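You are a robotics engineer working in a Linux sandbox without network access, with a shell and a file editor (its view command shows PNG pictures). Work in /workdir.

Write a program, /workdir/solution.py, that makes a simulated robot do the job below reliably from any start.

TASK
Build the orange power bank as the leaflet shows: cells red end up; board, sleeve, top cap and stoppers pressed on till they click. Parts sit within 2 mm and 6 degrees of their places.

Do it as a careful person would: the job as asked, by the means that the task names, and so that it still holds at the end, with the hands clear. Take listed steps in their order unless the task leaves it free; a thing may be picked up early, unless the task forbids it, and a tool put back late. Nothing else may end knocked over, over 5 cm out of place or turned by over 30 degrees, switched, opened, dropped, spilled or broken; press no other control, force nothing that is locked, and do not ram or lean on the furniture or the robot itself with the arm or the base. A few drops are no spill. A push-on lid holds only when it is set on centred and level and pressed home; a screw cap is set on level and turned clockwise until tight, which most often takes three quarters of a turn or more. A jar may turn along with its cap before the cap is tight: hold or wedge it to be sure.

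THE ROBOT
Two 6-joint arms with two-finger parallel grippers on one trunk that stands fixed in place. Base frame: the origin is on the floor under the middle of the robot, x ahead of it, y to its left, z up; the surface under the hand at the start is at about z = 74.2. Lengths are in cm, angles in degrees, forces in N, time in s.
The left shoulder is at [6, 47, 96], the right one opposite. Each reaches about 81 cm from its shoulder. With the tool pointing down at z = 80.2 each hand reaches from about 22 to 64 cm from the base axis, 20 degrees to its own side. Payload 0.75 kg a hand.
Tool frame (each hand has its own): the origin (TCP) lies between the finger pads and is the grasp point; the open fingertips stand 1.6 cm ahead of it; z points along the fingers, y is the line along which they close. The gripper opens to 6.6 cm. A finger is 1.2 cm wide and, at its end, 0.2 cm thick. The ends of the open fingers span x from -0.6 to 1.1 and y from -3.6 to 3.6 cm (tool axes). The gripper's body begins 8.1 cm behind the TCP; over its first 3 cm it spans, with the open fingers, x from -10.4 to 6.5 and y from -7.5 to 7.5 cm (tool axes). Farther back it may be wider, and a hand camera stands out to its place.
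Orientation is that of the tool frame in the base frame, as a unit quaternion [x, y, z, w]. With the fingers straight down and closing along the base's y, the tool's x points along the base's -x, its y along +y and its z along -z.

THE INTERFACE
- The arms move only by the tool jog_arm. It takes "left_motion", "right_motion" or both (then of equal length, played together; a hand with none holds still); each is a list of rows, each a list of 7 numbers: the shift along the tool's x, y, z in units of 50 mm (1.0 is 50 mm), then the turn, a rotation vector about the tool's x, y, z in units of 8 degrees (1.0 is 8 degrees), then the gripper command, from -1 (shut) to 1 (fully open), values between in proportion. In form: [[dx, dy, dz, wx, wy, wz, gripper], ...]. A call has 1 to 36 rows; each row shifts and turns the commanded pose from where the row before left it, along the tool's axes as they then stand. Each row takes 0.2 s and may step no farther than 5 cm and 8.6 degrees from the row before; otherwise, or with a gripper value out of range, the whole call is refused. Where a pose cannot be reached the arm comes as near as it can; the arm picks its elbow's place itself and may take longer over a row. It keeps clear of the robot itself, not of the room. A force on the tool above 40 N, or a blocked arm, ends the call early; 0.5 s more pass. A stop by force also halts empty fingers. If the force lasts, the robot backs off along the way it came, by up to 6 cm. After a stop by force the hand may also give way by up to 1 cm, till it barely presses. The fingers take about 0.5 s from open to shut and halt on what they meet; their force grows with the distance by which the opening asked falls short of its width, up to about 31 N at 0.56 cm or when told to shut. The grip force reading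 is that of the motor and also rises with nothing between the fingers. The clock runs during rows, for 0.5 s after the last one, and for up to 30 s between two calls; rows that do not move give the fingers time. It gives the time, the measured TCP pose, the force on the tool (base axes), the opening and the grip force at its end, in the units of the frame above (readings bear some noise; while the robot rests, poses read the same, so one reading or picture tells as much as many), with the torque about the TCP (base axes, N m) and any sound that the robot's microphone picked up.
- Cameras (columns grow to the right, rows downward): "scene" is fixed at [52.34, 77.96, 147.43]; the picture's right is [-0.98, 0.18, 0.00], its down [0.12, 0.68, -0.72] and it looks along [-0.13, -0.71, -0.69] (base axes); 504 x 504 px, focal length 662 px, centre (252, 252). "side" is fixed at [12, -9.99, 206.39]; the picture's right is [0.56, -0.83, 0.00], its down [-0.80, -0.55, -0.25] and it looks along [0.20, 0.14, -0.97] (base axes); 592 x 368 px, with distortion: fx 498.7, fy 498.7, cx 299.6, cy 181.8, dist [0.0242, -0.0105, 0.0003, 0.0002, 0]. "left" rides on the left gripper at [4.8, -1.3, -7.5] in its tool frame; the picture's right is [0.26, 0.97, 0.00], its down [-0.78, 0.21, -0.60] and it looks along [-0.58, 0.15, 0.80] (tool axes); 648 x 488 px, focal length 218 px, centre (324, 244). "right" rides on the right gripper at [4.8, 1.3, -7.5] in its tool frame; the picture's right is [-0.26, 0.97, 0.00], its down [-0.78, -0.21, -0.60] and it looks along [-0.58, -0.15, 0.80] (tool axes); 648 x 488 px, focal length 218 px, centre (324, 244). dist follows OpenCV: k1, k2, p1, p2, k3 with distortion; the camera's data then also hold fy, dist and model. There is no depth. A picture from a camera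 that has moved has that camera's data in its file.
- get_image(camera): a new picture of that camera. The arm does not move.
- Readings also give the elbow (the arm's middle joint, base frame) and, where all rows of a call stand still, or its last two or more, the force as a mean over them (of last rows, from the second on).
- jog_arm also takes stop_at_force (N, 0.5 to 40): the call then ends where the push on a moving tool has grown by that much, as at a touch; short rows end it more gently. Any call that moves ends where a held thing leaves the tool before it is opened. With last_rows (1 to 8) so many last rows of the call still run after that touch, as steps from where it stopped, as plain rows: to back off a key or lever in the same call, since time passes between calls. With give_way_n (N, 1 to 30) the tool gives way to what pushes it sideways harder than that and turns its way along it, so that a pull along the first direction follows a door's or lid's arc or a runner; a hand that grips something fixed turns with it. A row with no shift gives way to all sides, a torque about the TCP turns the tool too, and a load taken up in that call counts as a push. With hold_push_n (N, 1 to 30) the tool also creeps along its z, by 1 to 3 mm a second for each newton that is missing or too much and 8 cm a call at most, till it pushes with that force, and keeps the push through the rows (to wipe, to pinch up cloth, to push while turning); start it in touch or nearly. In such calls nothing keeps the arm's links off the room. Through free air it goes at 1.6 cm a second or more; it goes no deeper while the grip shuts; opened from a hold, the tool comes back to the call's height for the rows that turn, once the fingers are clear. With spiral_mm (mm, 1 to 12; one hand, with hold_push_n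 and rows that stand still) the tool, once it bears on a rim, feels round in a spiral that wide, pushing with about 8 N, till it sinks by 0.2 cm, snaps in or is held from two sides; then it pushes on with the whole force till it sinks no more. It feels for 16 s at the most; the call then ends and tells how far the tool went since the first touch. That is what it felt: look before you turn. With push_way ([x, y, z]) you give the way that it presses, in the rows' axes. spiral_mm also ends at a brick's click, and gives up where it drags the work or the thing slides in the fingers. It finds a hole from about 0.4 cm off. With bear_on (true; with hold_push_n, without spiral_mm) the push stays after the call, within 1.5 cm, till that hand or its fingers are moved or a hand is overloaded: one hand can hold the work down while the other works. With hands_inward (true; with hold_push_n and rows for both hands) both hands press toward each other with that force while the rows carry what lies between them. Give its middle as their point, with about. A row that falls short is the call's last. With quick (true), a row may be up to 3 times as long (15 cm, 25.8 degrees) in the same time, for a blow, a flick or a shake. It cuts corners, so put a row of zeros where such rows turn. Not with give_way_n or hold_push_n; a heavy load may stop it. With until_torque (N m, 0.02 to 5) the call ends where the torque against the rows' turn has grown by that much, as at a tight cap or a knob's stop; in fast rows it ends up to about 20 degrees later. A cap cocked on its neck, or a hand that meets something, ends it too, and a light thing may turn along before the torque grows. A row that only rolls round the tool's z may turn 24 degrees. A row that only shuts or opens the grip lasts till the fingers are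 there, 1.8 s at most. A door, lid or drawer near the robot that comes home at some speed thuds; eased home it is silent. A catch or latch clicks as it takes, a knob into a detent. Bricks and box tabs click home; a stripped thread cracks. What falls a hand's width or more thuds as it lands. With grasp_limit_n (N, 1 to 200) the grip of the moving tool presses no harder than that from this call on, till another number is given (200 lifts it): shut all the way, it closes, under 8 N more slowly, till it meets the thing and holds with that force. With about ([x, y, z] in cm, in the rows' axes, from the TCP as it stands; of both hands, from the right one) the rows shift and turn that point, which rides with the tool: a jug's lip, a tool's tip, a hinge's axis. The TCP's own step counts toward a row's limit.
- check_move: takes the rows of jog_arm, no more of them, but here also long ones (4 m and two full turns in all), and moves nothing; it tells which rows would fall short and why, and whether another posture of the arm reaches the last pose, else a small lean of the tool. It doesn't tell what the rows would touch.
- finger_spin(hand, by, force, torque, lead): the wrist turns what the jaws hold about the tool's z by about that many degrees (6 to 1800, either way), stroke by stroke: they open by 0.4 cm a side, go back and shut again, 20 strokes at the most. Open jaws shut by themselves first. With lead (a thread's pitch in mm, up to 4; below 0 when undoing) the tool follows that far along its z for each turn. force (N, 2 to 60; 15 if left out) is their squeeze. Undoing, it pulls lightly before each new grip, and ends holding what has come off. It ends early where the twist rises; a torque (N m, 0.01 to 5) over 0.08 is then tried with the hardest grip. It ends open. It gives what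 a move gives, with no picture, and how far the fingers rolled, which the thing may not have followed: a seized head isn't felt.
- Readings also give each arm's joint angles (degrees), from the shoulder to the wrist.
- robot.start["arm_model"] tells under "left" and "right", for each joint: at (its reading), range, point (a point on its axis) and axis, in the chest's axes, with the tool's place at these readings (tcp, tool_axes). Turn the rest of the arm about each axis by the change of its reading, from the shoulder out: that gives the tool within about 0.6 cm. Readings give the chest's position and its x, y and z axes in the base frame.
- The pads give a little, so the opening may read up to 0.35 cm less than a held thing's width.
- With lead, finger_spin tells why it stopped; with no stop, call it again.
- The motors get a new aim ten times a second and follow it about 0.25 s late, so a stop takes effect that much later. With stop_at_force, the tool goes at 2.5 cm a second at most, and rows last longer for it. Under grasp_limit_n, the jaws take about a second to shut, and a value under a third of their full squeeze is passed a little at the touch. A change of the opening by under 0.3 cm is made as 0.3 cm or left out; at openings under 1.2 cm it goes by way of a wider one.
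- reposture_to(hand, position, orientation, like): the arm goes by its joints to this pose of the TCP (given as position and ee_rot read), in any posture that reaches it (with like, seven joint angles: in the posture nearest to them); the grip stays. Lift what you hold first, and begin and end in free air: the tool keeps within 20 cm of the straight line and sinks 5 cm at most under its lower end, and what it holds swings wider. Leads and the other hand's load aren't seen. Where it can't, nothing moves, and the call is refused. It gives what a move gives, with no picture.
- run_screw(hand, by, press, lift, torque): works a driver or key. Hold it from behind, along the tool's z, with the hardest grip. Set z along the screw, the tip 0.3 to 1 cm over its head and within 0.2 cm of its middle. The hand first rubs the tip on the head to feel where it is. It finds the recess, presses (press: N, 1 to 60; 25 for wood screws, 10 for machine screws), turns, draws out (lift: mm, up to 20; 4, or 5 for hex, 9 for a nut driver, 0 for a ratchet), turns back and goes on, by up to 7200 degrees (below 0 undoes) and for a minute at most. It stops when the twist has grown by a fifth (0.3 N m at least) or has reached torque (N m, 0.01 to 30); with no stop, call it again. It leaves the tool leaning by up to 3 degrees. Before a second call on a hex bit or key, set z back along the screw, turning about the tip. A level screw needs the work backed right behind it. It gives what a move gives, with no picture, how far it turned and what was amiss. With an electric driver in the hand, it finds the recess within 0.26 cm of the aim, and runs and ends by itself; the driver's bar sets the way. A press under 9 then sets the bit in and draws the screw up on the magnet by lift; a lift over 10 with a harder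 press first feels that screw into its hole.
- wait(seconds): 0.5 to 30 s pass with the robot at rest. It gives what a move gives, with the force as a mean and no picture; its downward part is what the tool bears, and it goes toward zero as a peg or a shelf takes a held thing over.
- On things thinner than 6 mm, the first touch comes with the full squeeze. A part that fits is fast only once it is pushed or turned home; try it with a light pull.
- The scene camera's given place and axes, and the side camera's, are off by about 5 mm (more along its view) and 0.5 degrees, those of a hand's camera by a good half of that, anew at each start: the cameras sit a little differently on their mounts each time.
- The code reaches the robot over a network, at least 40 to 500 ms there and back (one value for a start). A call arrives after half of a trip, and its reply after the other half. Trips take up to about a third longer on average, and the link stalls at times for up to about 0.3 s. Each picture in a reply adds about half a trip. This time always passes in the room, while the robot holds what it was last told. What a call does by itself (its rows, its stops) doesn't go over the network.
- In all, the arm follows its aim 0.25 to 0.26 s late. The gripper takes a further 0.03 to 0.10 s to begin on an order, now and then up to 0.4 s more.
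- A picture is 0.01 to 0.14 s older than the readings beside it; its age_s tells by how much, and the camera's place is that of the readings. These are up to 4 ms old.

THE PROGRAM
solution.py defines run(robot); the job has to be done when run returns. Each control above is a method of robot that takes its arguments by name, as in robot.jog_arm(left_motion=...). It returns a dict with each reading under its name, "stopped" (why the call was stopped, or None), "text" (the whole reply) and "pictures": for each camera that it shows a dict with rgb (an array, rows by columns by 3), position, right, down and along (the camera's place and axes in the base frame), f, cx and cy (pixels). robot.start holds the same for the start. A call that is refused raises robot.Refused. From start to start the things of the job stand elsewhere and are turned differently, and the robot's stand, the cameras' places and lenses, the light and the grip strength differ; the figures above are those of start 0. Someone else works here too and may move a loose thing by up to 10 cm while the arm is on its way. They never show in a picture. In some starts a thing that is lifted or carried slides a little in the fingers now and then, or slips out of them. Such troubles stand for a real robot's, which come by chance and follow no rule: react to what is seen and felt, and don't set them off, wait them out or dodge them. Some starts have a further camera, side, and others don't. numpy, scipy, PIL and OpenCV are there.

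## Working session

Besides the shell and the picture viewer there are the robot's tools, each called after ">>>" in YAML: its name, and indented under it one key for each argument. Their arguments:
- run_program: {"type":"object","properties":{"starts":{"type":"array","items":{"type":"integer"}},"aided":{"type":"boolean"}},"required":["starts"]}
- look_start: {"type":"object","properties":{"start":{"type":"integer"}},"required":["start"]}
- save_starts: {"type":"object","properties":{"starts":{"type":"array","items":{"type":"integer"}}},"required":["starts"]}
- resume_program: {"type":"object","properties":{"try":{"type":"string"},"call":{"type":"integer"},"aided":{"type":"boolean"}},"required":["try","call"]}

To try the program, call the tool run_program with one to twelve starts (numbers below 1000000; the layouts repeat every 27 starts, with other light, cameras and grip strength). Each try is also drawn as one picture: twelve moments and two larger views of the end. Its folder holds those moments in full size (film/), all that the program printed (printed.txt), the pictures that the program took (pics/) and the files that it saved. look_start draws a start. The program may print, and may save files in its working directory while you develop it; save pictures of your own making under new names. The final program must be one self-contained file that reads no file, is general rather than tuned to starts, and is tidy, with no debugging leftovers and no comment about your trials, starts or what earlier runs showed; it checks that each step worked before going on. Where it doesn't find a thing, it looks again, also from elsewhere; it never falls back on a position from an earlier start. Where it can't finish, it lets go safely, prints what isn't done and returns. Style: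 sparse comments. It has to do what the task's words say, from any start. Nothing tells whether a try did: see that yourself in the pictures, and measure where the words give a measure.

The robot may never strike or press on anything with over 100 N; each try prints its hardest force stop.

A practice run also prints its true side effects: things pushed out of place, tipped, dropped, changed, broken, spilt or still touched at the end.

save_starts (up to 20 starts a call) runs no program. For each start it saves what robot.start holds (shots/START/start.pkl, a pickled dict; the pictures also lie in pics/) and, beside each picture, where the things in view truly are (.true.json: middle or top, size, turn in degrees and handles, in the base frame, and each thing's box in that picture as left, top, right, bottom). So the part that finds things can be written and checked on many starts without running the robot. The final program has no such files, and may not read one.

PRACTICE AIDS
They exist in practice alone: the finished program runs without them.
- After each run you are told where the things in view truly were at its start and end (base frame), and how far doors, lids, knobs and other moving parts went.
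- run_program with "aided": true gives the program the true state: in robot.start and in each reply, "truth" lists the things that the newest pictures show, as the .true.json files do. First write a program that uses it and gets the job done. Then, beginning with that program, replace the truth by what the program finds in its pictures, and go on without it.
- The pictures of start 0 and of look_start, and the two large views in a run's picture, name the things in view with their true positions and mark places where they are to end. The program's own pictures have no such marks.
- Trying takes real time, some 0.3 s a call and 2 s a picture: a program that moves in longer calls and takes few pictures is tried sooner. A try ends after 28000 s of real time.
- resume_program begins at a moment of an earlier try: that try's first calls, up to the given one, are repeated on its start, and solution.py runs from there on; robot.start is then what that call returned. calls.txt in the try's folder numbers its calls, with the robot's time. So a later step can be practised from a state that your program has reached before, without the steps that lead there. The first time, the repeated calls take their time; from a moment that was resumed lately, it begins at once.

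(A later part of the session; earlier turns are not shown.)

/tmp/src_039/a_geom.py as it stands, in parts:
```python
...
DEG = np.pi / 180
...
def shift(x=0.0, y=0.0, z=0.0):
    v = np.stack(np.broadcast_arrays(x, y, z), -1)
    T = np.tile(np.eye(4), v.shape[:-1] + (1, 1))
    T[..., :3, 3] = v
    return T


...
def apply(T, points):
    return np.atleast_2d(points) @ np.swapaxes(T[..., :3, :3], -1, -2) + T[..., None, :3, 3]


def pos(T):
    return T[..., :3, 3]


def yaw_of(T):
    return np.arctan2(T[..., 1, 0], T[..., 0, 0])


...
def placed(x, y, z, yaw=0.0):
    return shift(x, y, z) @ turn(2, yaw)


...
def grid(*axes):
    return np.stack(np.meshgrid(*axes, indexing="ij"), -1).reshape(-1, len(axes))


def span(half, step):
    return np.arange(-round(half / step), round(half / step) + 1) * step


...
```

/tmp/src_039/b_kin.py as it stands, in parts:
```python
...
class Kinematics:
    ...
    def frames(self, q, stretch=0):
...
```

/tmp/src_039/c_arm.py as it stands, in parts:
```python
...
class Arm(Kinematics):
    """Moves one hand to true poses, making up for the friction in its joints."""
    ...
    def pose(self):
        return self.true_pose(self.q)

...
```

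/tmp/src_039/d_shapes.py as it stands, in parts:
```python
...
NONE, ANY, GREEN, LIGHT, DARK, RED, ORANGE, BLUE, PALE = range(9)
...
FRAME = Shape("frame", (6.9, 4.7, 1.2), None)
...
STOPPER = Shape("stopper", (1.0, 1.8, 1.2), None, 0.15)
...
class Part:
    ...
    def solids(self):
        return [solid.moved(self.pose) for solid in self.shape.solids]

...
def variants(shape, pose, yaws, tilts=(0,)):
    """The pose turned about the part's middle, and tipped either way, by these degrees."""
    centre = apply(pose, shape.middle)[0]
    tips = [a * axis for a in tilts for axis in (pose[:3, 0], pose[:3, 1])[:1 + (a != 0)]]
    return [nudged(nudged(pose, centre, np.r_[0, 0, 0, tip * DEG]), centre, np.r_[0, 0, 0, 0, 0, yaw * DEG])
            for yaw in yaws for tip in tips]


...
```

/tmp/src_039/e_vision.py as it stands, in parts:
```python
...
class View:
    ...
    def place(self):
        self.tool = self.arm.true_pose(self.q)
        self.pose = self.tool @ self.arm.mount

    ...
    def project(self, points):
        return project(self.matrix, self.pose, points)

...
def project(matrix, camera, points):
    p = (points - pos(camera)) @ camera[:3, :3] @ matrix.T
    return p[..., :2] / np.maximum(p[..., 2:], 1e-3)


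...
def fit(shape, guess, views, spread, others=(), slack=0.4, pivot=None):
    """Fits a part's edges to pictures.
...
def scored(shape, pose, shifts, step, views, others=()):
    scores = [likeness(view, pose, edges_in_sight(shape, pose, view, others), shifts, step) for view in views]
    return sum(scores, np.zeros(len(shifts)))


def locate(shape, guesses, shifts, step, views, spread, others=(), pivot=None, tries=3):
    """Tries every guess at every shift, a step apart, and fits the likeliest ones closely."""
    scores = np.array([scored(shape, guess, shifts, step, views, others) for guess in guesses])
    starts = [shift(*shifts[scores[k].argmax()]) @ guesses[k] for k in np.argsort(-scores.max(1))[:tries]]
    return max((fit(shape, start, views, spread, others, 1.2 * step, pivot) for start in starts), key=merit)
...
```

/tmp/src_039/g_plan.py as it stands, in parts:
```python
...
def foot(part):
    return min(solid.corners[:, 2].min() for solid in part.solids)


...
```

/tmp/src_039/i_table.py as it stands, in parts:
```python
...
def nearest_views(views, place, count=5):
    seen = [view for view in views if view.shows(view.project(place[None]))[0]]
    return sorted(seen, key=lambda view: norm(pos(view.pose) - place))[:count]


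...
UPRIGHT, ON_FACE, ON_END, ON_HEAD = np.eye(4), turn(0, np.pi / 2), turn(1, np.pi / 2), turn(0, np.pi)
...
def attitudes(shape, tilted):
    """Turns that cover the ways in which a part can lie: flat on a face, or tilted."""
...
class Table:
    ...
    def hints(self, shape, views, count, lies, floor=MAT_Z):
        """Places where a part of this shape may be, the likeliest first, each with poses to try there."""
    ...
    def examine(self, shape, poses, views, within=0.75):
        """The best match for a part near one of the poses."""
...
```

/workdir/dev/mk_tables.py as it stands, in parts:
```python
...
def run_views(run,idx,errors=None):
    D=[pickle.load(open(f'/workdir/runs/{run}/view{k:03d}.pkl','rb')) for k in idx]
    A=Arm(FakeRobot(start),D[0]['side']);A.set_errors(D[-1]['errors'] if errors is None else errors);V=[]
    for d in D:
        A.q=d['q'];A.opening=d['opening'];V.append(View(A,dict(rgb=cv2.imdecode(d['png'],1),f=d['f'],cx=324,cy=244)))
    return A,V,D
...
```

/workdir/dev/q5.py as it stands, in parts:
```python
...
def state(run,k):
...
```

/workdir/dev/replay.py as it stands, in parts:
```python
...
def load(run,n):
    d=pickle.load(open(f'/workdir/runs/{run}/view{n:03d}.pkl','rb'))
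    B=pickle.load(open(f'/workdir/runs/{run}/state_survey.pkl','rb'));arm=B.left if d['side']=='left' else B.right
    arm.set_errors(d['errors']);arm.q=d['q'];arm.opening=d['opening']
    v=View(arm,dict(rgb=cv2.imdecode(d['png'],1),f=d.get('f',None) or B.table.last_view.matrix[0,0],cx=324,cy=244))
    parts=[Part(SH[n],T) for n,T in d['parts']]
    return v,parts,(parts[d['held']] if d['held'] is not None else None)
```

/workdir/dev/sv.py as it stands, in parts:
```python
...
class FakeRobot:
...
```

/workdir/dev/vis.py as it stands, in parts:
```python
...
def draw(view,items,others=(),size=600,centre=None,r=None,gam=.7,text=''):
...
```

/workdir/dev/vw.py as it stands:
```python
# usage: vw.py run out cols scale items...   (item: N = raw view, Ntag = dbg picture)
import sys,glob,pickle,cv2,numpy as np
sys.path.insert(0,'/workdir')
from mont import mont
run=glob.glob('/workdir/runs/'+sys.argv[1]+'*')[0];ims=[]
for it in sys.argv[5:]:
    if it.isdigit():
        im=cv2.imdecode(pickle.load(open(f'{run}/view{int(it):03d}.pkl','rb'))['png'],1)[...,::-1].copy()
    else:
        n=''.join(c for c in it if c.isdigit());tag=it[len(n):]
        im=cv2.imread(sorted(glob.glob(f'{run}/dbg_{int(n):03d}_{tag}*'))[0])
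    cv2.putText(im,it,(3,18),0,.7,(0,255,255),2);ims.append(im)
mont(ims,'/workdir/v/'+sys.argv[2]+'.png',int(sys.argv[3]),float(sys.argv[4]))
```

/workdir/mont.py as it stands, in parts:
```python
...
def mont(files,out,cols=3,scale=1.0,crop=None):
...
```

```bash
cd /workdir && python dev/vw.py 040_start210 a 3 0.7 96 101 102 103 104 96see && python dev/vw.py 040_start206 b 3 0.7 1 2 3 4 5 6 7 8 9; cat dev/q5.py; cat mont.py
```

```text
from mk_tables import *
run='028_start122'
SH={s.name:s for s in KIT}
def state(run,k):
    A,V,D=run_views(run,[k]);d=D[0]
    e,mat,grey,room,foams,_=pickle.load(open(f'/workdir/runs/{run}/table.pkl','rb'))
    tb=Table();tb.mat=mat;tb.grey=grey;tb.room=[Solid(*s) for s in room];tb.foams=[Solid(*s) for s in foams];tb.levelled=True
    tb.parts=[Part(SH[n],p) for n,p in d['parts']]
    H=Hand(FakeRobot(start),d['side'],tb);H.set_errors(d['errors']);H.q=d['q'];H.opening=d['opening'];H.grip=d['opening']
    if d['held'] is not None: H.held=tb.parts[d['held']];H.hold=inv(H.pose)@H.held.pose
    H.view=V[0]
    return H,tb
if __name__=='__main__':
  for a,b in ((96,97),(98,99),(100,101),(102,103)):
    H,tb=state(run,a);H2,_=state(run,b)
    ways=[(MAT_Z,1.9)] if H.held else [(MAT_Z+6.5,1.2)]
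    for floor,room in ways+[(MAT_Z,1.2)]:
        path=route(H,H2.pose,H.clouds(),tb.solids(H.held),floor,2.2 if H.held else 4,room)
        if path is not None: break
    P=H.true_pose(path);st=solids_of([p for p in tb.parts if p.shape in (FRAME,BOARD)])
    print(a,b,floor,room,len(path))
    cl=[clearance(P,[c],st,enough=9.) for c in H.clouds()]
    for i in range(len(P)):
        if min(c[i] for c in cl)<5: print('  ',i,pos(P[i]),P[i][:3,2],[round(c[i],1) for c in cl],path[i]/DEG)
import sys, cv2, numpy as np
def mont(files,out,cols=3,scale=1.0,crop=None):
    ims=[]
    for f in files:
        im=cv2.imread(f) if isinstance(f,str) else f
        if im is None: continue
        if crop: im=im[crop[1]:crop[3],crop[0]:crop[2]]
        im=cv2.resize(im,None,fx=scale,fy=scale,interpolation=cv2.INTER_CUBIC if scale>1 else cv2.INTER_AREA)
        if isinstance(f,str): cv2.putText(im,'/'.join(f.split('/')[-3:]).replace('/pics',''),(3,12),0,0.4,(0,255,255),1)
        ims.append(im)
    h=max(i.shape[0] for i in ims); w=max(i.shape[1] for i in ims)
    rows=(len(ims)+cols-1)//cols
    M=np.zeros((rows*h,cols*w,3),np.uint8)
    for k,i in enumerate(ims):
        M[(k//cols)*h:(k//cols)*h+i.shape[0],(k%cols)*w:(k%cols)*w+i.shape[1]]=i
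    cv2.imwrite(out,M)
def crops(items,out,cols=3,size=600):
    ims=[]
    for f,cx,cy,r in items:
        im=cv2.imread(f) if isinstance(f,str) else f
        M=np.array([[size/(2*r),0,size/2-(cx)*size/(2*r)],[0,size/(2*r),size/2-(cy)*size/(2*r)]])
        ims.append(cv2.warpAffine(im,M,(size,size),flags=cv2.INTER_CUBIC))
    mont(ims,out,cols)
def plot(series,w=600,h=300,title='',pts=True):
    im=np.full((h,w,3),255,np.uint8)
    X=np.concatenate([np.asarray(s[0],float) for s in series]);Y=np.concatenate([np.asarray(s[1],float) for s in series])
    x0,x1,y0,y1=X.min(),X.max()+1e-9,Y.min(),Y.max()+1e-9
    f=lambda x,y:(int(45+(x-x0)/(x1-x0)*(w-55)),int(h-20-(y-y0)/(y1-y0)*(h-40)))
    for t in np.linspace(0,1,5):
        y=y0+t*(y1-y0);cv2.line(im,f(x0,y),f(x1,y),(225,225,225));cv2.putText(im,'%.2f'%y,(0,f(x0,y)[1]+4),0,.38,(0,0,0))
        x=x0+t*(x1-x0);cv2.putText(im,'%.2f'%x,(f(x,y0)[0]-25,h-4),0,.38,(0,0,0))
    cols=[(200,0,0),(0,0,220),(0,150,0),(0,140,255),(150,0,150),(120,120,0)]
    for k,(x,y) in enumerate(series):
        P=[f(a,b) for a,b in zip(x,y)]
        cv2.polylines(im,[np.array(P)],False,cols[k%6],1,cv2.LINE_AA)
        if pts:
            for p in P: cv2.circle(im,p,2,cols[k%6],-1)
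    cv2.putText(im,title,(60,12),0,.45,(0,0,0))
    return im
```

View /workdir/v/a.png

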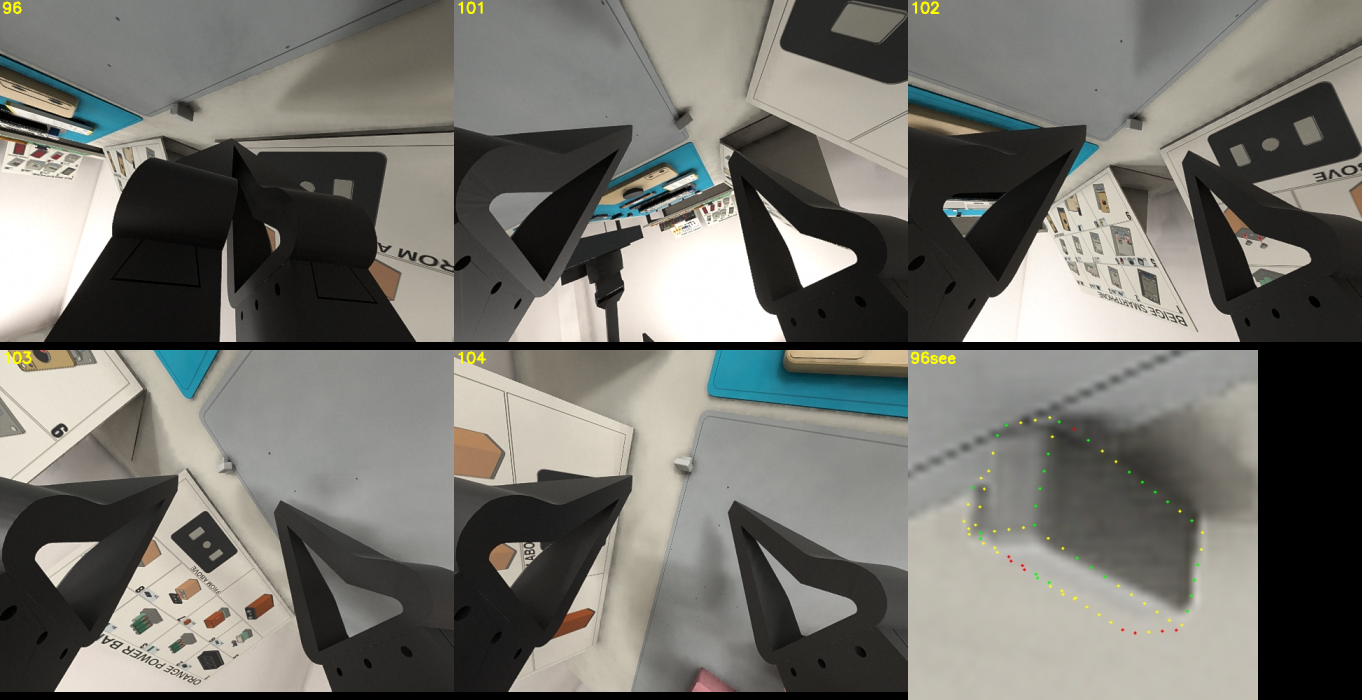

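```bash
cd /workdir/dev && cat > q24.py <<'E'
from q5 import *
import vis
from mont import mont
run='040_start210'
H,tb=state(run,104)
A,V,D=run_views(run,[101,102,103,104])
ims=[]
c=np.array([59.05,-1.9,74.6])
for v in V:
    p=v.project(c[None])[0]; r=22
    M=np.array([[400/(2*r),0,200-p[0]*400/(2*r)],[0,400/(2*r),200-p[1]*400/(2*r)]])
    ims.append(cv2.warpAffine(v.rgb[...,::-1],M,(400,400),flags=cv2.INTER_CUBIC))
t=time.time()
res=[]
for tilted in (False,True):
    poses=[shift(*c)@T@shift(*-STOPPER.middle) for T in attitudes(STOPPER,tilted)]
    print(len(poses))
    r=locate(STOPPER,poses,grid(span(0.45,0.15),span(0.45,0.15),span(0.3,0.15)),0.15,V,[0.3,0.3,0.15,0.1,0.1,0.1],[],tries=12)
    print(r.support,r.count,apply(r.pose,STOPPER.middle),r.pose[2,:3],foot(Part(STOPPER,r.pose)),time.time()-t)
for v in V: ims.append(vis.draw(v,[(STOPPER,r.pose)],[],400))
mont(ims,'/workdir/v/a.png',4,0.85)
E
python q24.py
```

```text
90
0.43138838473259594 290.9504461589016 [[59.   -1.84 74.85]] [-0.08 -0.03 -1.  ] 74.1881654431007 1.7933359146118164
2700
0.7803516331851094 193.10427166637515 [[59.1  -2.45 74.6 ]] [-0.79  0.2   0.58] 73.95729079087728 41.32819485664368
```

View /workdir/v/a.png

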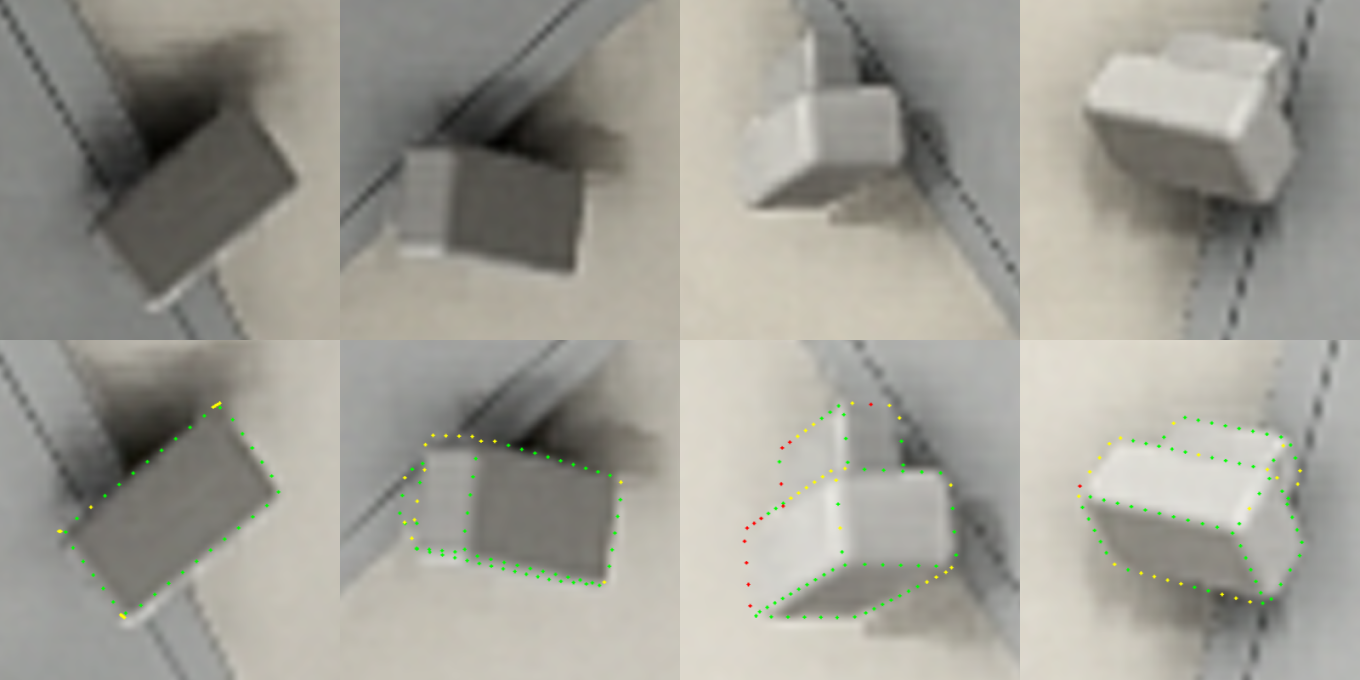

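```bash
cd /workdir/dev && cat mk_tables.py | head -40; cat > q25.py <<'E'
from q5 import *
import vis
from mont import mont
run='040_start206'
H,tb=state(run,22)
A,V,D=run_views(run,range(1,15))
for v in V: v.arm=H; v.place()
tb.parts=[p for p in tb.parts if p.shape is not STOPPER]
hs=tb.hints(FRAME,V,3,[UPRIGHT])
for poses in hs[:1]:
    print(pos(poses[1]),yaw_of(poses[1])/DEG)
    r=tb.examine(FRAME,poses,V); print(r.support,r.count,pos(r.pose),yaw_of(r.pose)/DEG)
near=nearest_views(V,pos(r.pose))
ims=[vis.draw(v,[(FRAME,r.pose)],[],400) for v in near[:4]]
r2=locate(FRAME,variants(FRAME,placed(33.65,-5.81,74.2,yaw_of(r.pose)),span(12,2)),grid(span(0.6,0.1),span(0.6,0.1),[0]),0.1,near,[0.3,0.3,0.02,0.005,0.005,0.1],[])
print(r2.support,r2.count,pos(r2.pose),yaw_of(r2.pose)/DEG)
ims+=[vis.draw(v,[(FRAME,r2.pose)],[],400) for v in near[:4]]
mont(ims,'/workdir/v/a.png',4,0.85)
E
python q25.py; grep -n "hint frame \[33" ../runs/040_start206/log.txt | cut -c1-100 | head -30; sed -n 655,670p ../runs/040_start206/log.txt | cut -c1-120
```

```text
# builds table pickles (dev/tab_L.pkl) from saved surveys
from sv import *
from j_task import *
import i_table,glob
i_table.note=lambda *a:0
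start=pickle.load(open('/workdir/dev/sv_27.pkl','rb'))['start']
def run_views(run,idx,errors=None):
    D=[pickle.load(open(f'/workdir/runs/{run}/view{k:03d}.pkl','rb')) for k in idx]
    A=Arm(FakeRobot(start),D[0]['side']);A.set_errors(D[-1]['errors'] if errors is None else errors);V=[]
    for d in D:
        A.q=d['q'];A.opening=d['opening'];V.append(View(A,dict(rgb=cv2.imdecode(d['png'],1),f=d['f'],cx=324,cy=244)))
    return A,V,D
def save(A,V,n):
    tb=Table();tb.find_room(V)
    for s in (SLEEVE,CELL,CARRIER,CAP): tb.find(s,V)
    recalibrate(A,V,tb.parts);tb.levelled=True;tb.update(V)
    pickle.dump((A.errors,tb.mat,tb.grey,[(s.pose,s.half,s.radius) for s in tb.room],[(s.pose,s.half,s.radius) for s in tb.foams],[(p.shape.name,p.pose) for p in tb.parts]),open(f'/workdir/dev/tab_{n%27}.pkl','wb'));print(n,len(tb.parts),len(tb.foams),tb.mat,flush=True)
if __name__=='__main__':
  for a in sys.argv[1:]:
    if a.isdigit(): save(*load_sv(int(a)),int(a))
    else:
        e=pickle.load(open(f'/workdir/runs/{a}/view015.pkl','rb'))['errors'];save(*run_views(a,range(1,15),e)[:2],int(a.split('start')[1]))
[33.5 -6.4 74.2] 0.0
0.4317160369969683 1071.6726855069091 [33.47 -5.57 74.21] -2.78510271144852
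0.42654538854722035 1012.3110053682171 [33.47 -5.56 74.22] -2.778751150393089
21:     hint frame [33.47 -5.56 74.81] [-0.   -0.01  1.  ] 0.43 1071
224:     hint frame [33.51 -5.56 74.8 ] [-0.   -0.01  1.  ] 0.42 1075
237:     hint frame [33.5  -5.55 74.81] [-0.   -0.01  1.  ] 0.42 1053
250:     hint frame [33.51 -5.57 74.8 ] [-0.   -0.01  1.  ] 0.43 985
281:     hint frame [33.48 -5.56 74.81] [-0.   -0.01  1.  ] 0.42 1073
294:     hint frame [33.49 -5.56 74.8 ] [-0.   -0.01  1.  ] 0.42 1051
307:     hint frame [33.49 -5.58 74.8 ] [-0.   -0.01  1.  ] 0.42 970
338:     hint frame [33.48 -5.56 74.8 ] [-0.   -0.01  1.  ] 0.41 1073
351:     hint frame [33.52 -5.55 74.81] [-0.   -0.01  1.  ] 0.43 1051
364:     hint frame [33.5  -5.57 74.8 ] [-0.   -0.01  1.  ] 0.42 973
395:     hint frame [33.49 -5.56 74.8 ] [-0.   -0.01  1.  ] 0.43 1046
408:     hint frame [33.51 -5.56 74.8 ] [-0.   -0.01  1.  ] 0.43 1053
421:     hint frame [33.51 -5.56 74.8 ] [-0.   -0.01  1.  ] 0.42 982
452:     hint frame [33.5  -5.57 74.81] [-0.   -0.01  1.  ] 0.42 1070
465:     hint frame [33.5  -5.56 74.8 ] [-0.   -0.01  1.  ] 0.42 1052
478:     hint frame [33.52 -5.54 74.82] [-0.   -0.01  1.  ] 0.43 981
509:     hint frame [33.49 -5.54 74.82] [-0.   -0.01  1.  ] 0.43 1055
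522:     hint frame [33.52 -5.56 74.81] [-0.   -0.01  1.  ] 0.43 1052
535:     hint frame [33.49 -5.57 74.81] [-0.   -0.01  1.  ] 0.43 976
598:     hint frame [33.51 -5.53 74.81] [-0.   -0.01  1.  ] 0.42 1071
599:     hint frame [33.46 -5.59 74.71] [ 0.02 -0.19 -0.98] 0.62 302
634:     hint frame [33.67 -5.77 75.07] [ 0.01 -0.08 -1.  ] 0.56 255
635:     hint frame [33.65 -5.81 74.83] [0. 0. 1.] 0.61 891
636:     hint frame [33.67 -5.78 75.11] [-0.01  0.06 -1.  ] 0.58 255
643:     hint frame [33.65 -5.81 74.83] [-0. -0.  1.] 0.61 891
644:     hint frame [33.65 -5.81 74.83] [0. 0. 1.] 0.61 891
645:     hint frame [33.67 -5.78 75.1 ] [-0.01  0.06 -1.  ] 0.58 255
648:     hint frame [33.67 -5.78 75.1 ] [ 0.01 -0.06 -1.  ] 0.58 255
649:     hint frame [33.73 -5.29 75.1 ] [ 0.1   0.28 -0.95] 0.38 256
650:     hint frame [33.65 -5.24 75.51] [ 0.07  0.48 -0.88] 0.36 255
== contact frame 4.9 [33.65 -5.81 74.23] lean 6 4.7 0.0
  see frame #392 [-0.01  0.    0.05] [0.2 0.3 0. ] 0.87 205
  grip [-0.05  0.01  0.02] [ 0.15  0.05 -0.4 ] 4.6 32.2 bias [[-0.04 -0.06 -0.29 -0.11 -0.02 -0.06]
 [ 0.02 -0.17 -0.38 -0.01 -0.04  0.15]]
  held frame #393 [-0.01 -0.01 -0.03] [-0.3  0.7  0.3] 0.69 182
  held frame #394 [ 0.    0.01 -0.04] [0.8 0.5 0.2] 0.67 182
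  stack stack #394 [ 0.04 -0.01  0.02] [ 0.  -0.   0.2] 0.49 466
  above [ 0.03 -0.   -0.02]
  enter [ 0.  -0.   0.2] [-8.8  1.3  3.2]
  lower [ 0.11 -0.05  0.14] [ 0.4 -1.  10.1]
  held frame #395 [ 0.    0.01 -0.  ] [-0.2  1.3  0.1] 0.67 182
  seen [0.1  0.02 0.14 0.09 1.14 0.17]
  placed frame #396 [0.05 0.03 0.04] [ 0.   0.  -0.4] 0.72 205
#### done 8 call 1087 t 1921.2
== board 3.1 [28.28 11.02 74.64] lean 0 4.7 0.0
  see board #397 [0.03 0.05 0.  ] [0.4 0.1 0.2] 0.81 132
```

View /workdir/v/a.png

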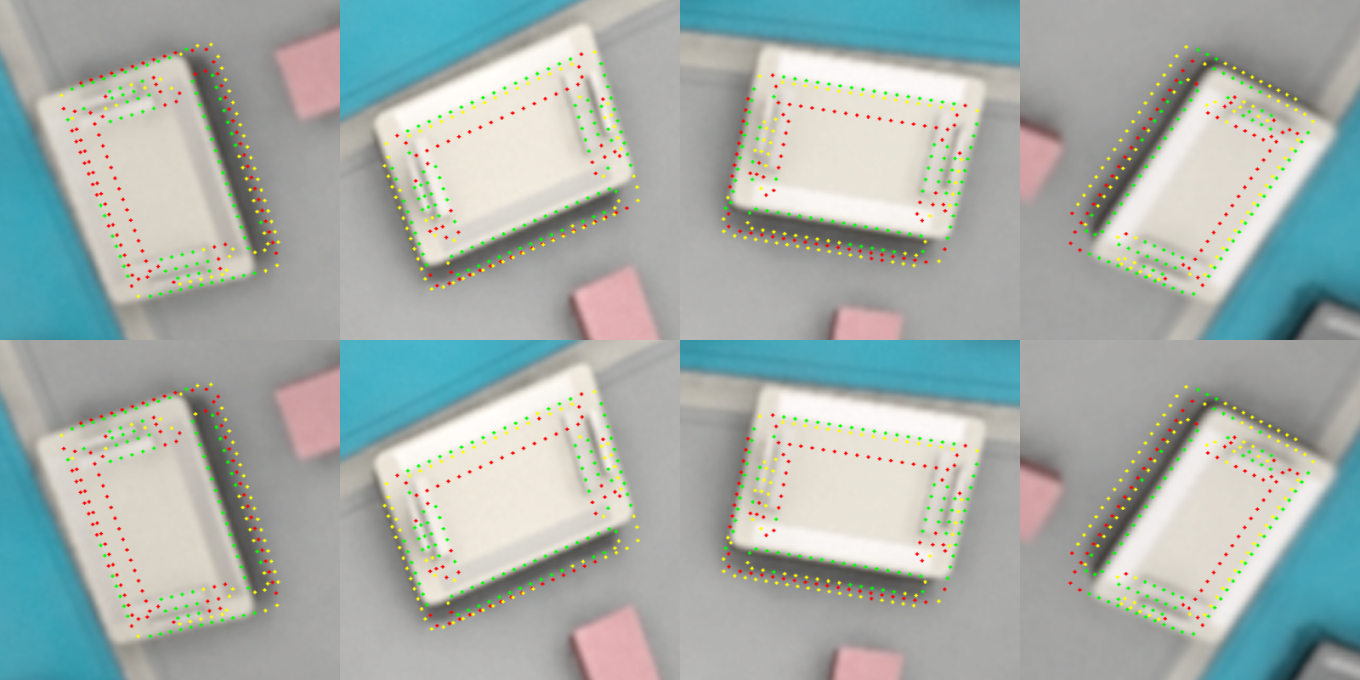

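```bash
cd /workdir/dev && cat > q26.py <<'E'
from q5 import *
import vis
from mont import mont
run='040_start206'
H,tb=state(run,22)
A,V,D=run_views(run,range(1,15))
for v in V: v.arm=H; v.place()
near=nearest_views(V,np.array([33.5,-6,74.8]))
def go():
  for y in np.arange(-7.0,-5.2,0.15):
    P=placed(33.47,y,74.2,-2.8*DEG)
    s=scored(FRAME,P,np.zeros((1,3)),0.15,near)[0]
    r=fit(FRAME,P,near,[0.3,0.3,0.15,.04,.04,0.1],[],0.18)
    print('%.2f %.0f'%(y,s),pos(r.pose),'%.2f %d'%r[1:3])
go()
mark=(np.abs(np.abs(FRAME.samples[:,0,1])-1.9)<0.31)&(FRAME.cues[:,2]==DARK)
FRAME.cues[mark,2]=ANY
print(mark.sum());go()
E
python q26.py
```

```text
-7.00 -7 [33.41 -7.1  74.25] 0.39 992
-6.85 -20 [33.4  -6.85 74.19] 0.32 990
-6.70 -38 [33.42 -6.65 74.22] 0.30 994
-6.55 1 [33.44 -6.33 74.25] 0.51 1004
-6.40 70 [33.44 -6.33 74.25] 0.51 1004
-6.25 80 [33.44 -6.33 74.25] 0.51 1004
-6.10 47 [33.44 -6.33 74.25] 0.51 1004
-5.95 -3 [33.46 -5.76 74.22] 0.42 1006
-5.80 59 [33.46 -5.76 74.22] 0.42 1006
-5.65 116 [33.47 -5.58 74.23] 0.45 995
-5.50 85 [33.47 -5.58 74.23] 0.45 995
-5.35 32 [33.47 -5.58 74.23] 0.45 996
72
-7.00 42 [33.41 -7.09 74.25] 0.38 995
-6.85 42 [33.39 -6.84 74.16] 0.37 989
-6.70 35 [33.43 -6.47 74.22] 0.50 1000
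-6.55 115 [33.44 -6.34 74.25] 0.64 996
-6.40 217 [33.45 -6.34 74.25] 0.64 990
-6.25 228 [33.45 -6.34 74.25] 0.64 986
-6.10 136 [33.45 -6.33 74.26] 0.64 986
-5.95 66 [33.46 -5.76 74.23] 0.47 1004
-5.80 68 [33.46 -5.76 74.23] 0.47 1004
-5.65 122 [33.47 -5.58 74.23] 0.45 995
-5.50 91 [33.47 -5.58 74.23] 0.45 996
-5.35 38 [33.47 -5.58 74.23] 0.45 996
```

```bash
cd /workdir/dev && cat > q27.py <<'E'
from q5 import *
import re,os
mark=(np.abs(np.abs(FRAME.samples[:,0,1])-1.9)<0.31)&(FRAME.cues[:,2]==DARK)
for d in sorted(glob.glob('/workdir/runs/03[568]_*')+glob.glob('/workdir/runs/040_*')):
    run=os.path.basename(d)
    try: H,tb=state(run,15)
    except Exception as e: continue
    A,V,D=run_views(run,range(1,15))
    for v in V: v.arm=H; v.place()
    fr=[p for p in tb.parts if p.shape is FRAME]
    if not fr: continue
    fr=fr[0];near=nearest_views(V,pos(fr.middle));others=tb.solids(fr)
    log=open(d+'/log.txt').read()
    close=[(m[1],int(m[2])) for m in re.finditer(r'(see|held|placed) frame #(\d+)',log)][:3]
    out=run
    for cue in (DARK,ANY):
        FRAME.cues[mark,2]=cue
        rs=[fit(FRAME,fr.pose@shift(y=y),near,[0.3,0.3,0.15,.04,.04,0.1],others,0.18) for y in (0,-0.7,0.7)]
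        out+=' | %.2f (%.2f %.2f)'%tuple(r.support for r in rs)
        for tag,k in close:
            h,t=state(run,k);p=[p for p in t.parts if p.shape is FRAME][0]
            r=fit(FRAME,p.pose,[h.view],[0.3,0.3,0.15,.04,.04,0.1],t.solids(p),0.3);out+=' %.2f'%r.support
    print(out,flush=True)
E
python q27.py
```

```text
035_start144 | 0.82 (0.46 0.47) 0.79 0.22 0.65 | 0.80 (0.48 0.51) 0.82 0.28 0.73
035_start146 | 0.70 (0.43 0.41) 0.88 0.74 0.76 | 0.70 (0.47 0.44) 0.88 0.75 0.77
035_start147 | 0.74 (0.45 0.44) 0.55 0.56 0.63 | 0.72 (0.47 0.46) 0.63 0.65 0.66
035_start150 | 0.74 (0.49 0.51) 0.94 0.88 0.43 | 0.80 (0.51 0.54) 0.94 0.89 0.45
035_start151 | 0.81 (0.42 0.47) 0.90 0.73 0.62 | 0.81 (0.45 0.49) 0.90 0.75 0.73
035_start152 | 0.53 (0.39 0.44) 0.79 0.67 0.73 | 0.65 (0.39 0.45) 0.80 0.77 0.74
035_start153 | 0.66 (0.44 0.43) 0.84 0.82 0.62 | 0.71 (0.46 0.46) 0.84 0.82 0.70
035_start154 | 0.65 (0.48 0.45) 0.14 0.63 0.57 | 0.71 (0.50 0.47) 0.15 0.75 0.76
035_start155 | 0.66 (0.41 0.39) 0.82 0.69 0.66 | 0.67 (0.44 0.42) 0.82 0.71 0.68
036_start156 | 0.68 (0.48 0.39) 0.90 0.74 0.73 | 0.72 (0.50 0.41) 0.90 0.76 0.73
036_start157 | 0.81 (0.51 0.51) 0.85 | 0.76 (0.55 0.55) 0.85
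036_start158 | 0.70 (0.42 0.48) 0.11 0.81 0.71 | 0.80 (0.44 0.49) 0.12 0.84 0.78
036_start159 | 0.67 (0.41 0.36) 0.87 0.73 0.74 | 0.71 (0.52 0.40) 0.87 0.74 0.73
036_start160 | 0.81 (0.44 0.45) 0.73 0.62 0.70 | 0.80 (0.47 0.47) 0.76 0.71 0.71
036_start161 | 0.67 (0.47 0.47) 0.76 0.68 0.82 | 0.72 (0.51 0.50) 0.81 0.75 0.83
036_start163 | 0.67 (0.47 0.44) 0.59 0.60 0.79 | 0.70 (0.49 0.47) 0.76 0.82 0.79
036_start164 | 0.73 (0.49 0.44) 0.90 0.76 0.74 | 0.76 (0.52 0.46) 0.91 0.81 0.81
036_start166 | 0.69 (0.45 0.48) 0.91 0.77 0.63 | 0.74 (0.48 0.51) 0.91 0.78 0.73
036_start169 | 0.74 (0.45 0.40) 0.79 0.60 0.66 | 0.76 (0.52 0.42) 0.84 0.72 0.73
036_start170 | 0.70 (0.47 0.47) 0.71 0.60 0.78 | 0.78 (0.49 0.50) 0.79 0.72 0.78
038_start156 | 0.68 (0.48 0.39) 0.90 0.75 0.73 | 0.72 (0.50 0.40) 0.90 0.77 0.73
038_start157 | 0.84 (0.53 0.55) 0.82 0.37 0.95 | 0.81 (0.57 0.58) 0.81 0.47 0.95
038_start163 | 0.67 (0.45 0.45) 0.87 0.80 0.82 | 0.71 (0.49 0.47) 0.87 0.80 0.82
038_start164 | 0.73 (0.48 0.44) 0.91 0.78 0.75 | 0.75 (0.51 0.46) 0.91 0.82 0.81
038_start169 | 0.78 (0.46 0.41) 0.79 0.60 0.67 | 0.79 (0.49 0.43) 0.84 0.72 0.75
038_start170 | 0.71 (0.49 0.47) 0.70 0.60 0.76 | 0.78 (0.51 0.50) 0.77 0.72 0.77
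040_start190 | 0.64 (0.46 0.44) 0.85 0.77 0.82 | 0.69 (0.48 0.47) 0.85 0.77 0.82
040_start191 | 0.63 (0.46 0.39) 0.87 0.71 0.69 | 0.69 (0.48 0.46) 0.87 0.74 0.77
040_start193 | 0.63 (0.43 0.47) 0.89 0.74 0.62 | 0.71 (0.45 0.49) 0.89 0.74 0.73
040_start195 | 0.75 (0.47 0.41) 0.72 0.61 0.70 | 0.79 (0.49 0.46) 0.76 0.69 0.71
040_start196 | 0.74 (0.47 0.43) 0.74 0.60 0.70 | 0.82 (0.48 0.45) 0.80 0.74 0.78
040_start197 | 0.64 (0.44 0.40) 0.64 0.61 0.83 | 0.65 (0.46 0.42) 0.64 0.73 0.84
040_start199 | 0.71 (0.49 0.42) 0.91 0.75 0.72 | 0.76 (0.52 0.47) 0.91 0.77 0.73
040_start202 | 0.68 (0.47 0.43) 0.58 0.59 0.57 | 0.72 (0.49 0.46) 0.69 0.74 0.66
040_start203 | 0.78 (0.44 0.44) 0.62 0.59 0.82 | 0.79 (0.46 0.46) 0.72 0.71 0.82
040_start210 | 0.72 (0.50 0.40) 0.91 0.74 0.66 | 0.76 (0.52 0.42) 0.91 0.75 0.74
040_start211 | 0.75 (0.47 0.47) 0.78 0.87 0.79 | 0.73 (0.51 0.51) 0.80 0.88 0.79
```

```bash
cd /workdir && grep -l "leant on" runs/0[234]*/log.txt | tr '\n' ' '; grep -h "leant on" runs/0[234]*/log.txt | sed 's/up to.*//' | sort | uniq -c; cd dev; cat > q28.py <<'E'
from q5 import *
for run,ks in (('040_start195',(56,57,58)),('040_start196',(96,97,98,99,100,101)),('040_start206',range(100,125))):
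    for k in ks:
        d=pickle.load(open(f'/workdir/runs/{run}/view{k:03d}.pkl','rb'))
        A=Arm(FakeRobot(start),d['side']);F=A.frames(d['q'])
        print(run,k,d['side'],np.round(d['q']/DEG),'elbow',pos(F[2]),'wrist',pos(F[4]))
    print(pickle.load(open(f'/workdir/runs/{run}/table.pkl','rb'))[1])
E
python q28.py; sed -n 250,266p ../runs/040_start206/log.txt | cut -c1-100
```

```text
runs/027_start2/log.txt runs/031_start137/log.txt runs/036_start164/log.txt runs/040_start195/log.txt runs/040_start196/log.txt runs/040_start206/log.txt      15    TEXT the left forearm leant on something, 
     22    TEXT the left upper arm leant on something, 
040_start195 56 left [ 6. 44. 60.  0. 73. 21.] elbow [ 30.92  44.31 113.53] wrist [ 59.86  41.19 106.27]
040_start195 57 left [-10.  52.  60.  19.  69.  68.] elbow [ 32.84  51.89 109.83] wrist [60.24 56.89 98.68]
040_start195 58 left [-10.  53.  60.  20.  68.  69.] elbow [ 33.27  51.57 109.08] wrist [60.43 56.12 97.18]
[44.9  18.05]
040_start196 96 left [  -8.   55.   71.   44.   81. -135.] elbow [ 33.63  50.87 108.53] wrist [57.94 54.28 91.29]
040_start196 97 left [ -10.   59.   62.   44.   89. -135.] elbow [ 34.24  52.22 106.51] wrist [59.64 56.91 91.24]
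040_start196 98 left [   6.   48.   69.    9.   74. -152.] elbow [ 32.23  44.33 111.49] wrist [58.78 41.63 97.76]
040_start196 99 left [  -4.   41.   88.   34.   57. -119.] elbow [ 30.24  48.74 114.57] wrist [53.53 50.42 95.72]
040_start196 100 left [10. 40. 85.  0. 55.  5.] elbow [ 29.35  42.9  115.32] wrist [53.68 38.63 98.29]
040_start196 101 left [ 15.  53.  60. -10.  83. 100.] elbow [ 32.72  39.89 109.06] wrist [59.29 32.81 97.04]
[40.55 18.05]
040_start206 100 left [56. 42. 54. 19. 89. 16.] elbow [ 19.59  26.78 114.49] wrist [ 36.26   1.99 111.7 ]
040_start206 101 left [45. 46. 46. 25. 76. 91.] elbow [ 24.19  28.86 112.59] wrist [ 45.42   7.69 111.43]
040_start206 102 left [ 43.  32.  69.  -1.  41. 132.] elbow [ 21.38  32.66 118.2 ] wrist [ 42.93  12.57 112.52]
040_start206 103 left [ 47.  25.  82.  19.  45. 117.] elbow [ 18.35  33.85 120.7 ] wrist [ 37.96  12.96 111.81]
040_start206 104 left [ 27.   8. 112.  29.  41.  75.] elbow [ 14.96  42.42 124.88] wrist [ 38.12  30.57 109.93]
040_start206 105 left [  3.  -4. 119.   9.  38. 134.] elbow [  9.69  46.81 126.36] wrist [ 36.93  45.38 113.86]
040_start206 106 left [ 25.   5. 107.  18.  73.   4.] elbow [ 13.71  43.42 125.38] wrist [ 38.95  31.69 114.17]
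040_start206 107 left [ 26. -11. 135.  32.  57.  -7.] elbow [  6.1   46.95 126.58] wrist [ 28.5   36.06 109.86]
040_start206 108 left [ -4. -11. 133.  24.  48. -41.] elbow [  6.38  47.03 126.58] wrist [ 31.61  48.7  110.43]
040_start206 109 left [ 37.  24.  78. -21.  84. -62.] elbow [ 20.22  36.25 120.85] wrist [ 43.6   18.56 114.49]
040_start206 110 left [ 34.  13. 100. -28.  77. -86.] elbow [ 16.43  39.94 123.87] wrist [ 39.34  24.44 112.24]
040_start206 111 left [  27.   12.  102.  -33.   46. -143.] elbow [ 16.77  41.54 124.1 ] wrist [ 41.13  29.18 111.69]
040_start206 112 left [ 53.  29.  68. -25.  64. -99.] elbow [ 17.82  31.18 119.35] wrist [ 35.63   7.35 115.5 ]
040_start206 113 left [ 49.  47.  39. -32.  86. -54.] elbow [ 23.    27.44 112.24] wrist [ 42.62   4.85 114.5 ]
040_start206 114 left [56. 39. 52. 19. 89. 16.] elbow [ 19.17  27.4  115.43] wrist [ 35.89   2.5  114.49]
040_start206 115 left [45. 43. 46. 25. 76. 91.] elbow [ 23.57  29.45 113.85] wrist [ 44.79   8.25 114.35]
040_start206 116 left [ 43.  29.  69.  -1.  41. 133.] elbow [ 20.53  33.47 119.26] wrist [ 42.27  13.22 115.07]
040_start206 117 left [ 47.  22.  82.  19.  45. 118.] elbow [ 17.39  34.72 121.59] wrist [ 37.18  13.4  114.25]
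040_start206 118 left [ 27.   5. 112.  29.  41.  75.] elbow [ 13.57  43.16 125.38] wrist [ 37.42  31.07 111.77]
040_start206 119 left [  3.  -7. 119.   9.  38. 134.] elbow [  8.26  46.88 126.5 ] wrist [ 36.03  45.38 115.24]
040_start206 120 left [ 25.   2. 107.  18.  73.   4.] elbow [ 12.25  44.1  125.8 ] wrist [ 38.    32.14 116.1 ]
040_start206 121 left [ 26. -14. 135.  32.  57.  -7.] elbow [  4.51  47.73 126.54] wrist [ 27.69  36.36 111.25]
040_start206 122 left [ -4. -13. 133.  24.  48. -42.] elbow [  4.89  46.92 126.56] wrist [ 30.86  48.74 111.65]
040_start206 123 left [ 37.  21.  78. -21.  84. -62.] elbow [ 19.05  37.24 121.88] wrist [ 42.77  19.49 117.17]
040_start206 124 left [ 34.  10. 100. -28.  77. -86.] elbow [ 15.25  40.74 124.47] wrist [ 38.56  24.97 114.06]
[41.9 17.9]
     hint frame [33.51 -5.57 74.8 ] [-0.   -0.01  1.  ] 0.43 985
     hint frame [ 39.35 -16.15  74.6 ] [0. 0. 1.] 0.00 0
     hint frame [ 50.3 -16.3  74.6] [0. 0. 1.] 0.00 0
     hint frame [ 56.11 -13.05  74.6 ] [-0. -0.  1.] 0.52 97
     hint frame [ 27.22 -14.26  74.6 ] [ 0. -0.  1.] 0.25 60
     hint frame [45.2  33.35 74.8 ] [0. 0. 1.] 0.00 0
     hint frame [ 44.45 -16.15  74.6 ] [0. 0. 1.] 0.00 0
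!!  contact frame no frame is to be found
   at call 494
   TEXT the left upper arm leant on something, up to 16 N
   TEXT the left upper arm leant on something, up to 16 N
   TEXT the left upper arm leant on something, up to 14 N
     there? sleeve [42.85  9.62 76.83] 0.92 68
     there? cap [30.53 33.79 74.2 ] 0.76 88
     there? board [28.28 11.02 74.64] 0.48 70
     there? stopper [52.26 15.96 74.24] 0.68 61
     there? stopper [57.84 23.61 74.32] 0.66 16
```

```bash
cd /workdir/dev && sed -n 480,505p ../runs/040_start206/calls.txt | cut -c1-200; awk '$1>=492 && $1<=503' ../runs/040_start206/lag.txt; python - <<'E'
from q5 import *
for run,ks in (('040_start206',range(133,142)),('036_start164',range(60,66))):
    for k in ks:
        d=pickle.load(open(f'/workdir/runs/{run}/view{k:03d}.pkl','rb'))
        A=Arm(FakeRobot(start),d['side']);F=A.frames(d['q'])
        print(run,k,d['side'],np.round(d['q']/DEG),'elbow',pos(F[2]),'wrist',pos(F[4]))
E
ls ../runs/040_start206/film | head -20
```

```text
480 805.9 s get_image
481 808.7 s jog_arm
482 808.8 s get_image
483 812.4 s jog_arm
484 812.4 s get_image
485 816.3 s jog_arm
486 816.3 s get_image
487 818.9 s jog_arm
488 819.0 s get_image
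489 820.8 s jog_arm
490 820.8 s get_image
491 823.0 s jog_arm
492 823.1 s get_image
493 826.3 s jog_arm
494 826.4 s get_image
495 831.0 s jog_arm
496 832.0 s jog_arm
497 840.3 s jog_arm
498 841.5 s jog_arm
499 841.5 s get_image
500 845.7 s jog_arm
501 845.7 s get_image
502 849.8 s jog_arm
503 849.9 s get_image
504 854.8 s jog_arm
505 854.8 s get_image
493 l [-0.29 -1.19 -0.1   0.12 -0.14 -0.04] [ 45.75  43.16 101.22]
495 l [-0.27 -1.29 -0.9   0.15  0.25 -0.16] [ 45.88  43.22 104.22]
496 l [-0.28 -1.3  -0.83  0.16  0.22 -0.13] [ 45.88  43.22 104.22]
497 l [-1.47  1.56  0.43 -0.38 -1.91 -1.09] [52.35 48.82 85.45]
498 l [-1.64  0.11 -0.01 -0.09 -0.2  -0.1 ] [52.35 48.82 85.45]
500 l [ 0.08 -1.79  0.1   0.03 -0.47  0.02] [47.07 42.56 89.17]
502 l [ 0.01 -0.49  0.24  0.05 -0.36  0.13] [48.71 34.53 85.5 ]
040_start206 133 left [  3. -10. 119.   9.  38. 134.] elbow [  6.54  46.97 126.58] wrist [ 34.89  45.43 116.88]
040_start206 134 left [-10.  53.  54.  23. 107. -93.] elbow [ 33.11  51.73 109.34] wrist [ 61.45  56.67 100.8 ]
040_start206 135 left [  6.  19. 100.  -1.  63.   7.] elbow [ 21.33  45.28 122.41] wrist [ 47.43  42.36 107.89]
040_start206 136 left [ 29.  44.  72. -30.  94.  89.] elbow [ 27.95  34.81 113.46] wrist [ 51.52  21.72 100.28]
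040_start206 137 left [  2.  40.  68.   5.  93. 151.] elbow [ 29.8   46.16 115.19] wrist [ 58.34  45.15 106.01]
040_start206 138 left [ 25.   8. 107.  18.  73.   4.] elbow [ 15.14  42.74 124.87] wrist [ 39.82  31.24 112.27]
040_start206 139 left [ 26.  -8. 135.  32.  57.  -7.] elbow [  7.55  46.25 126.54] wrist [ 29.11  35.87 108.44]
040_start206 140 left [ -4.  -7. 133.  24.  48. -42.] elbow [  8.08  47.14 126.51] wrist [ 32.28  48.8  108.86]
040_start206 141 left [ 37.  27.  78. -21.  84. -62.] elbow [ 21.12  35.62 120.03] wrist [ 44.27  18.2  112.22]
036_start164 60 left [ 48.  22. 108.  13.  46. -79.] elbow [ 17.23  34.39 121.5 ] wrist [ 32.52  17.22 102.22]
036_start164 61 left [ 47.  17. 106.  11.  53. -78.] elbow [ 15.79  36.62 123.05] wrist [ 33.13  18.23 106.89]
036_start164 62 left [ 54.  21. 100.  -2.  57. -33.] elbow [ 15.62  33.82 121.86] wrist [ 30.73  13.13 106.25]
036_start164 63 left [ 39.  21. 117.  -6.  47. -21.] elbow [ 18.76  36.84 121.87] wrist [34.55 24.26 99.68]
036_start164 64 left [ 38.  23. 117.  -7.  44. -20.] elbow [ 19.45  36.34 121.31] wrist [34.46 24.45 98.21]
036_start164 65 left [ 49.  38.  77.  -5.  70. -22.] elbow [ 21.21  29.67 116.09] wrist [ 39.16   9.22 103.46]
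00_0s.png
01_88s.png
02_143s.png
03_240s.png
04_339s.png
05_525s.png
06_727s.png
07_1058s.png
08_1242s.png
09_1530s.png
10_1814s.png
11_2180s.png
```

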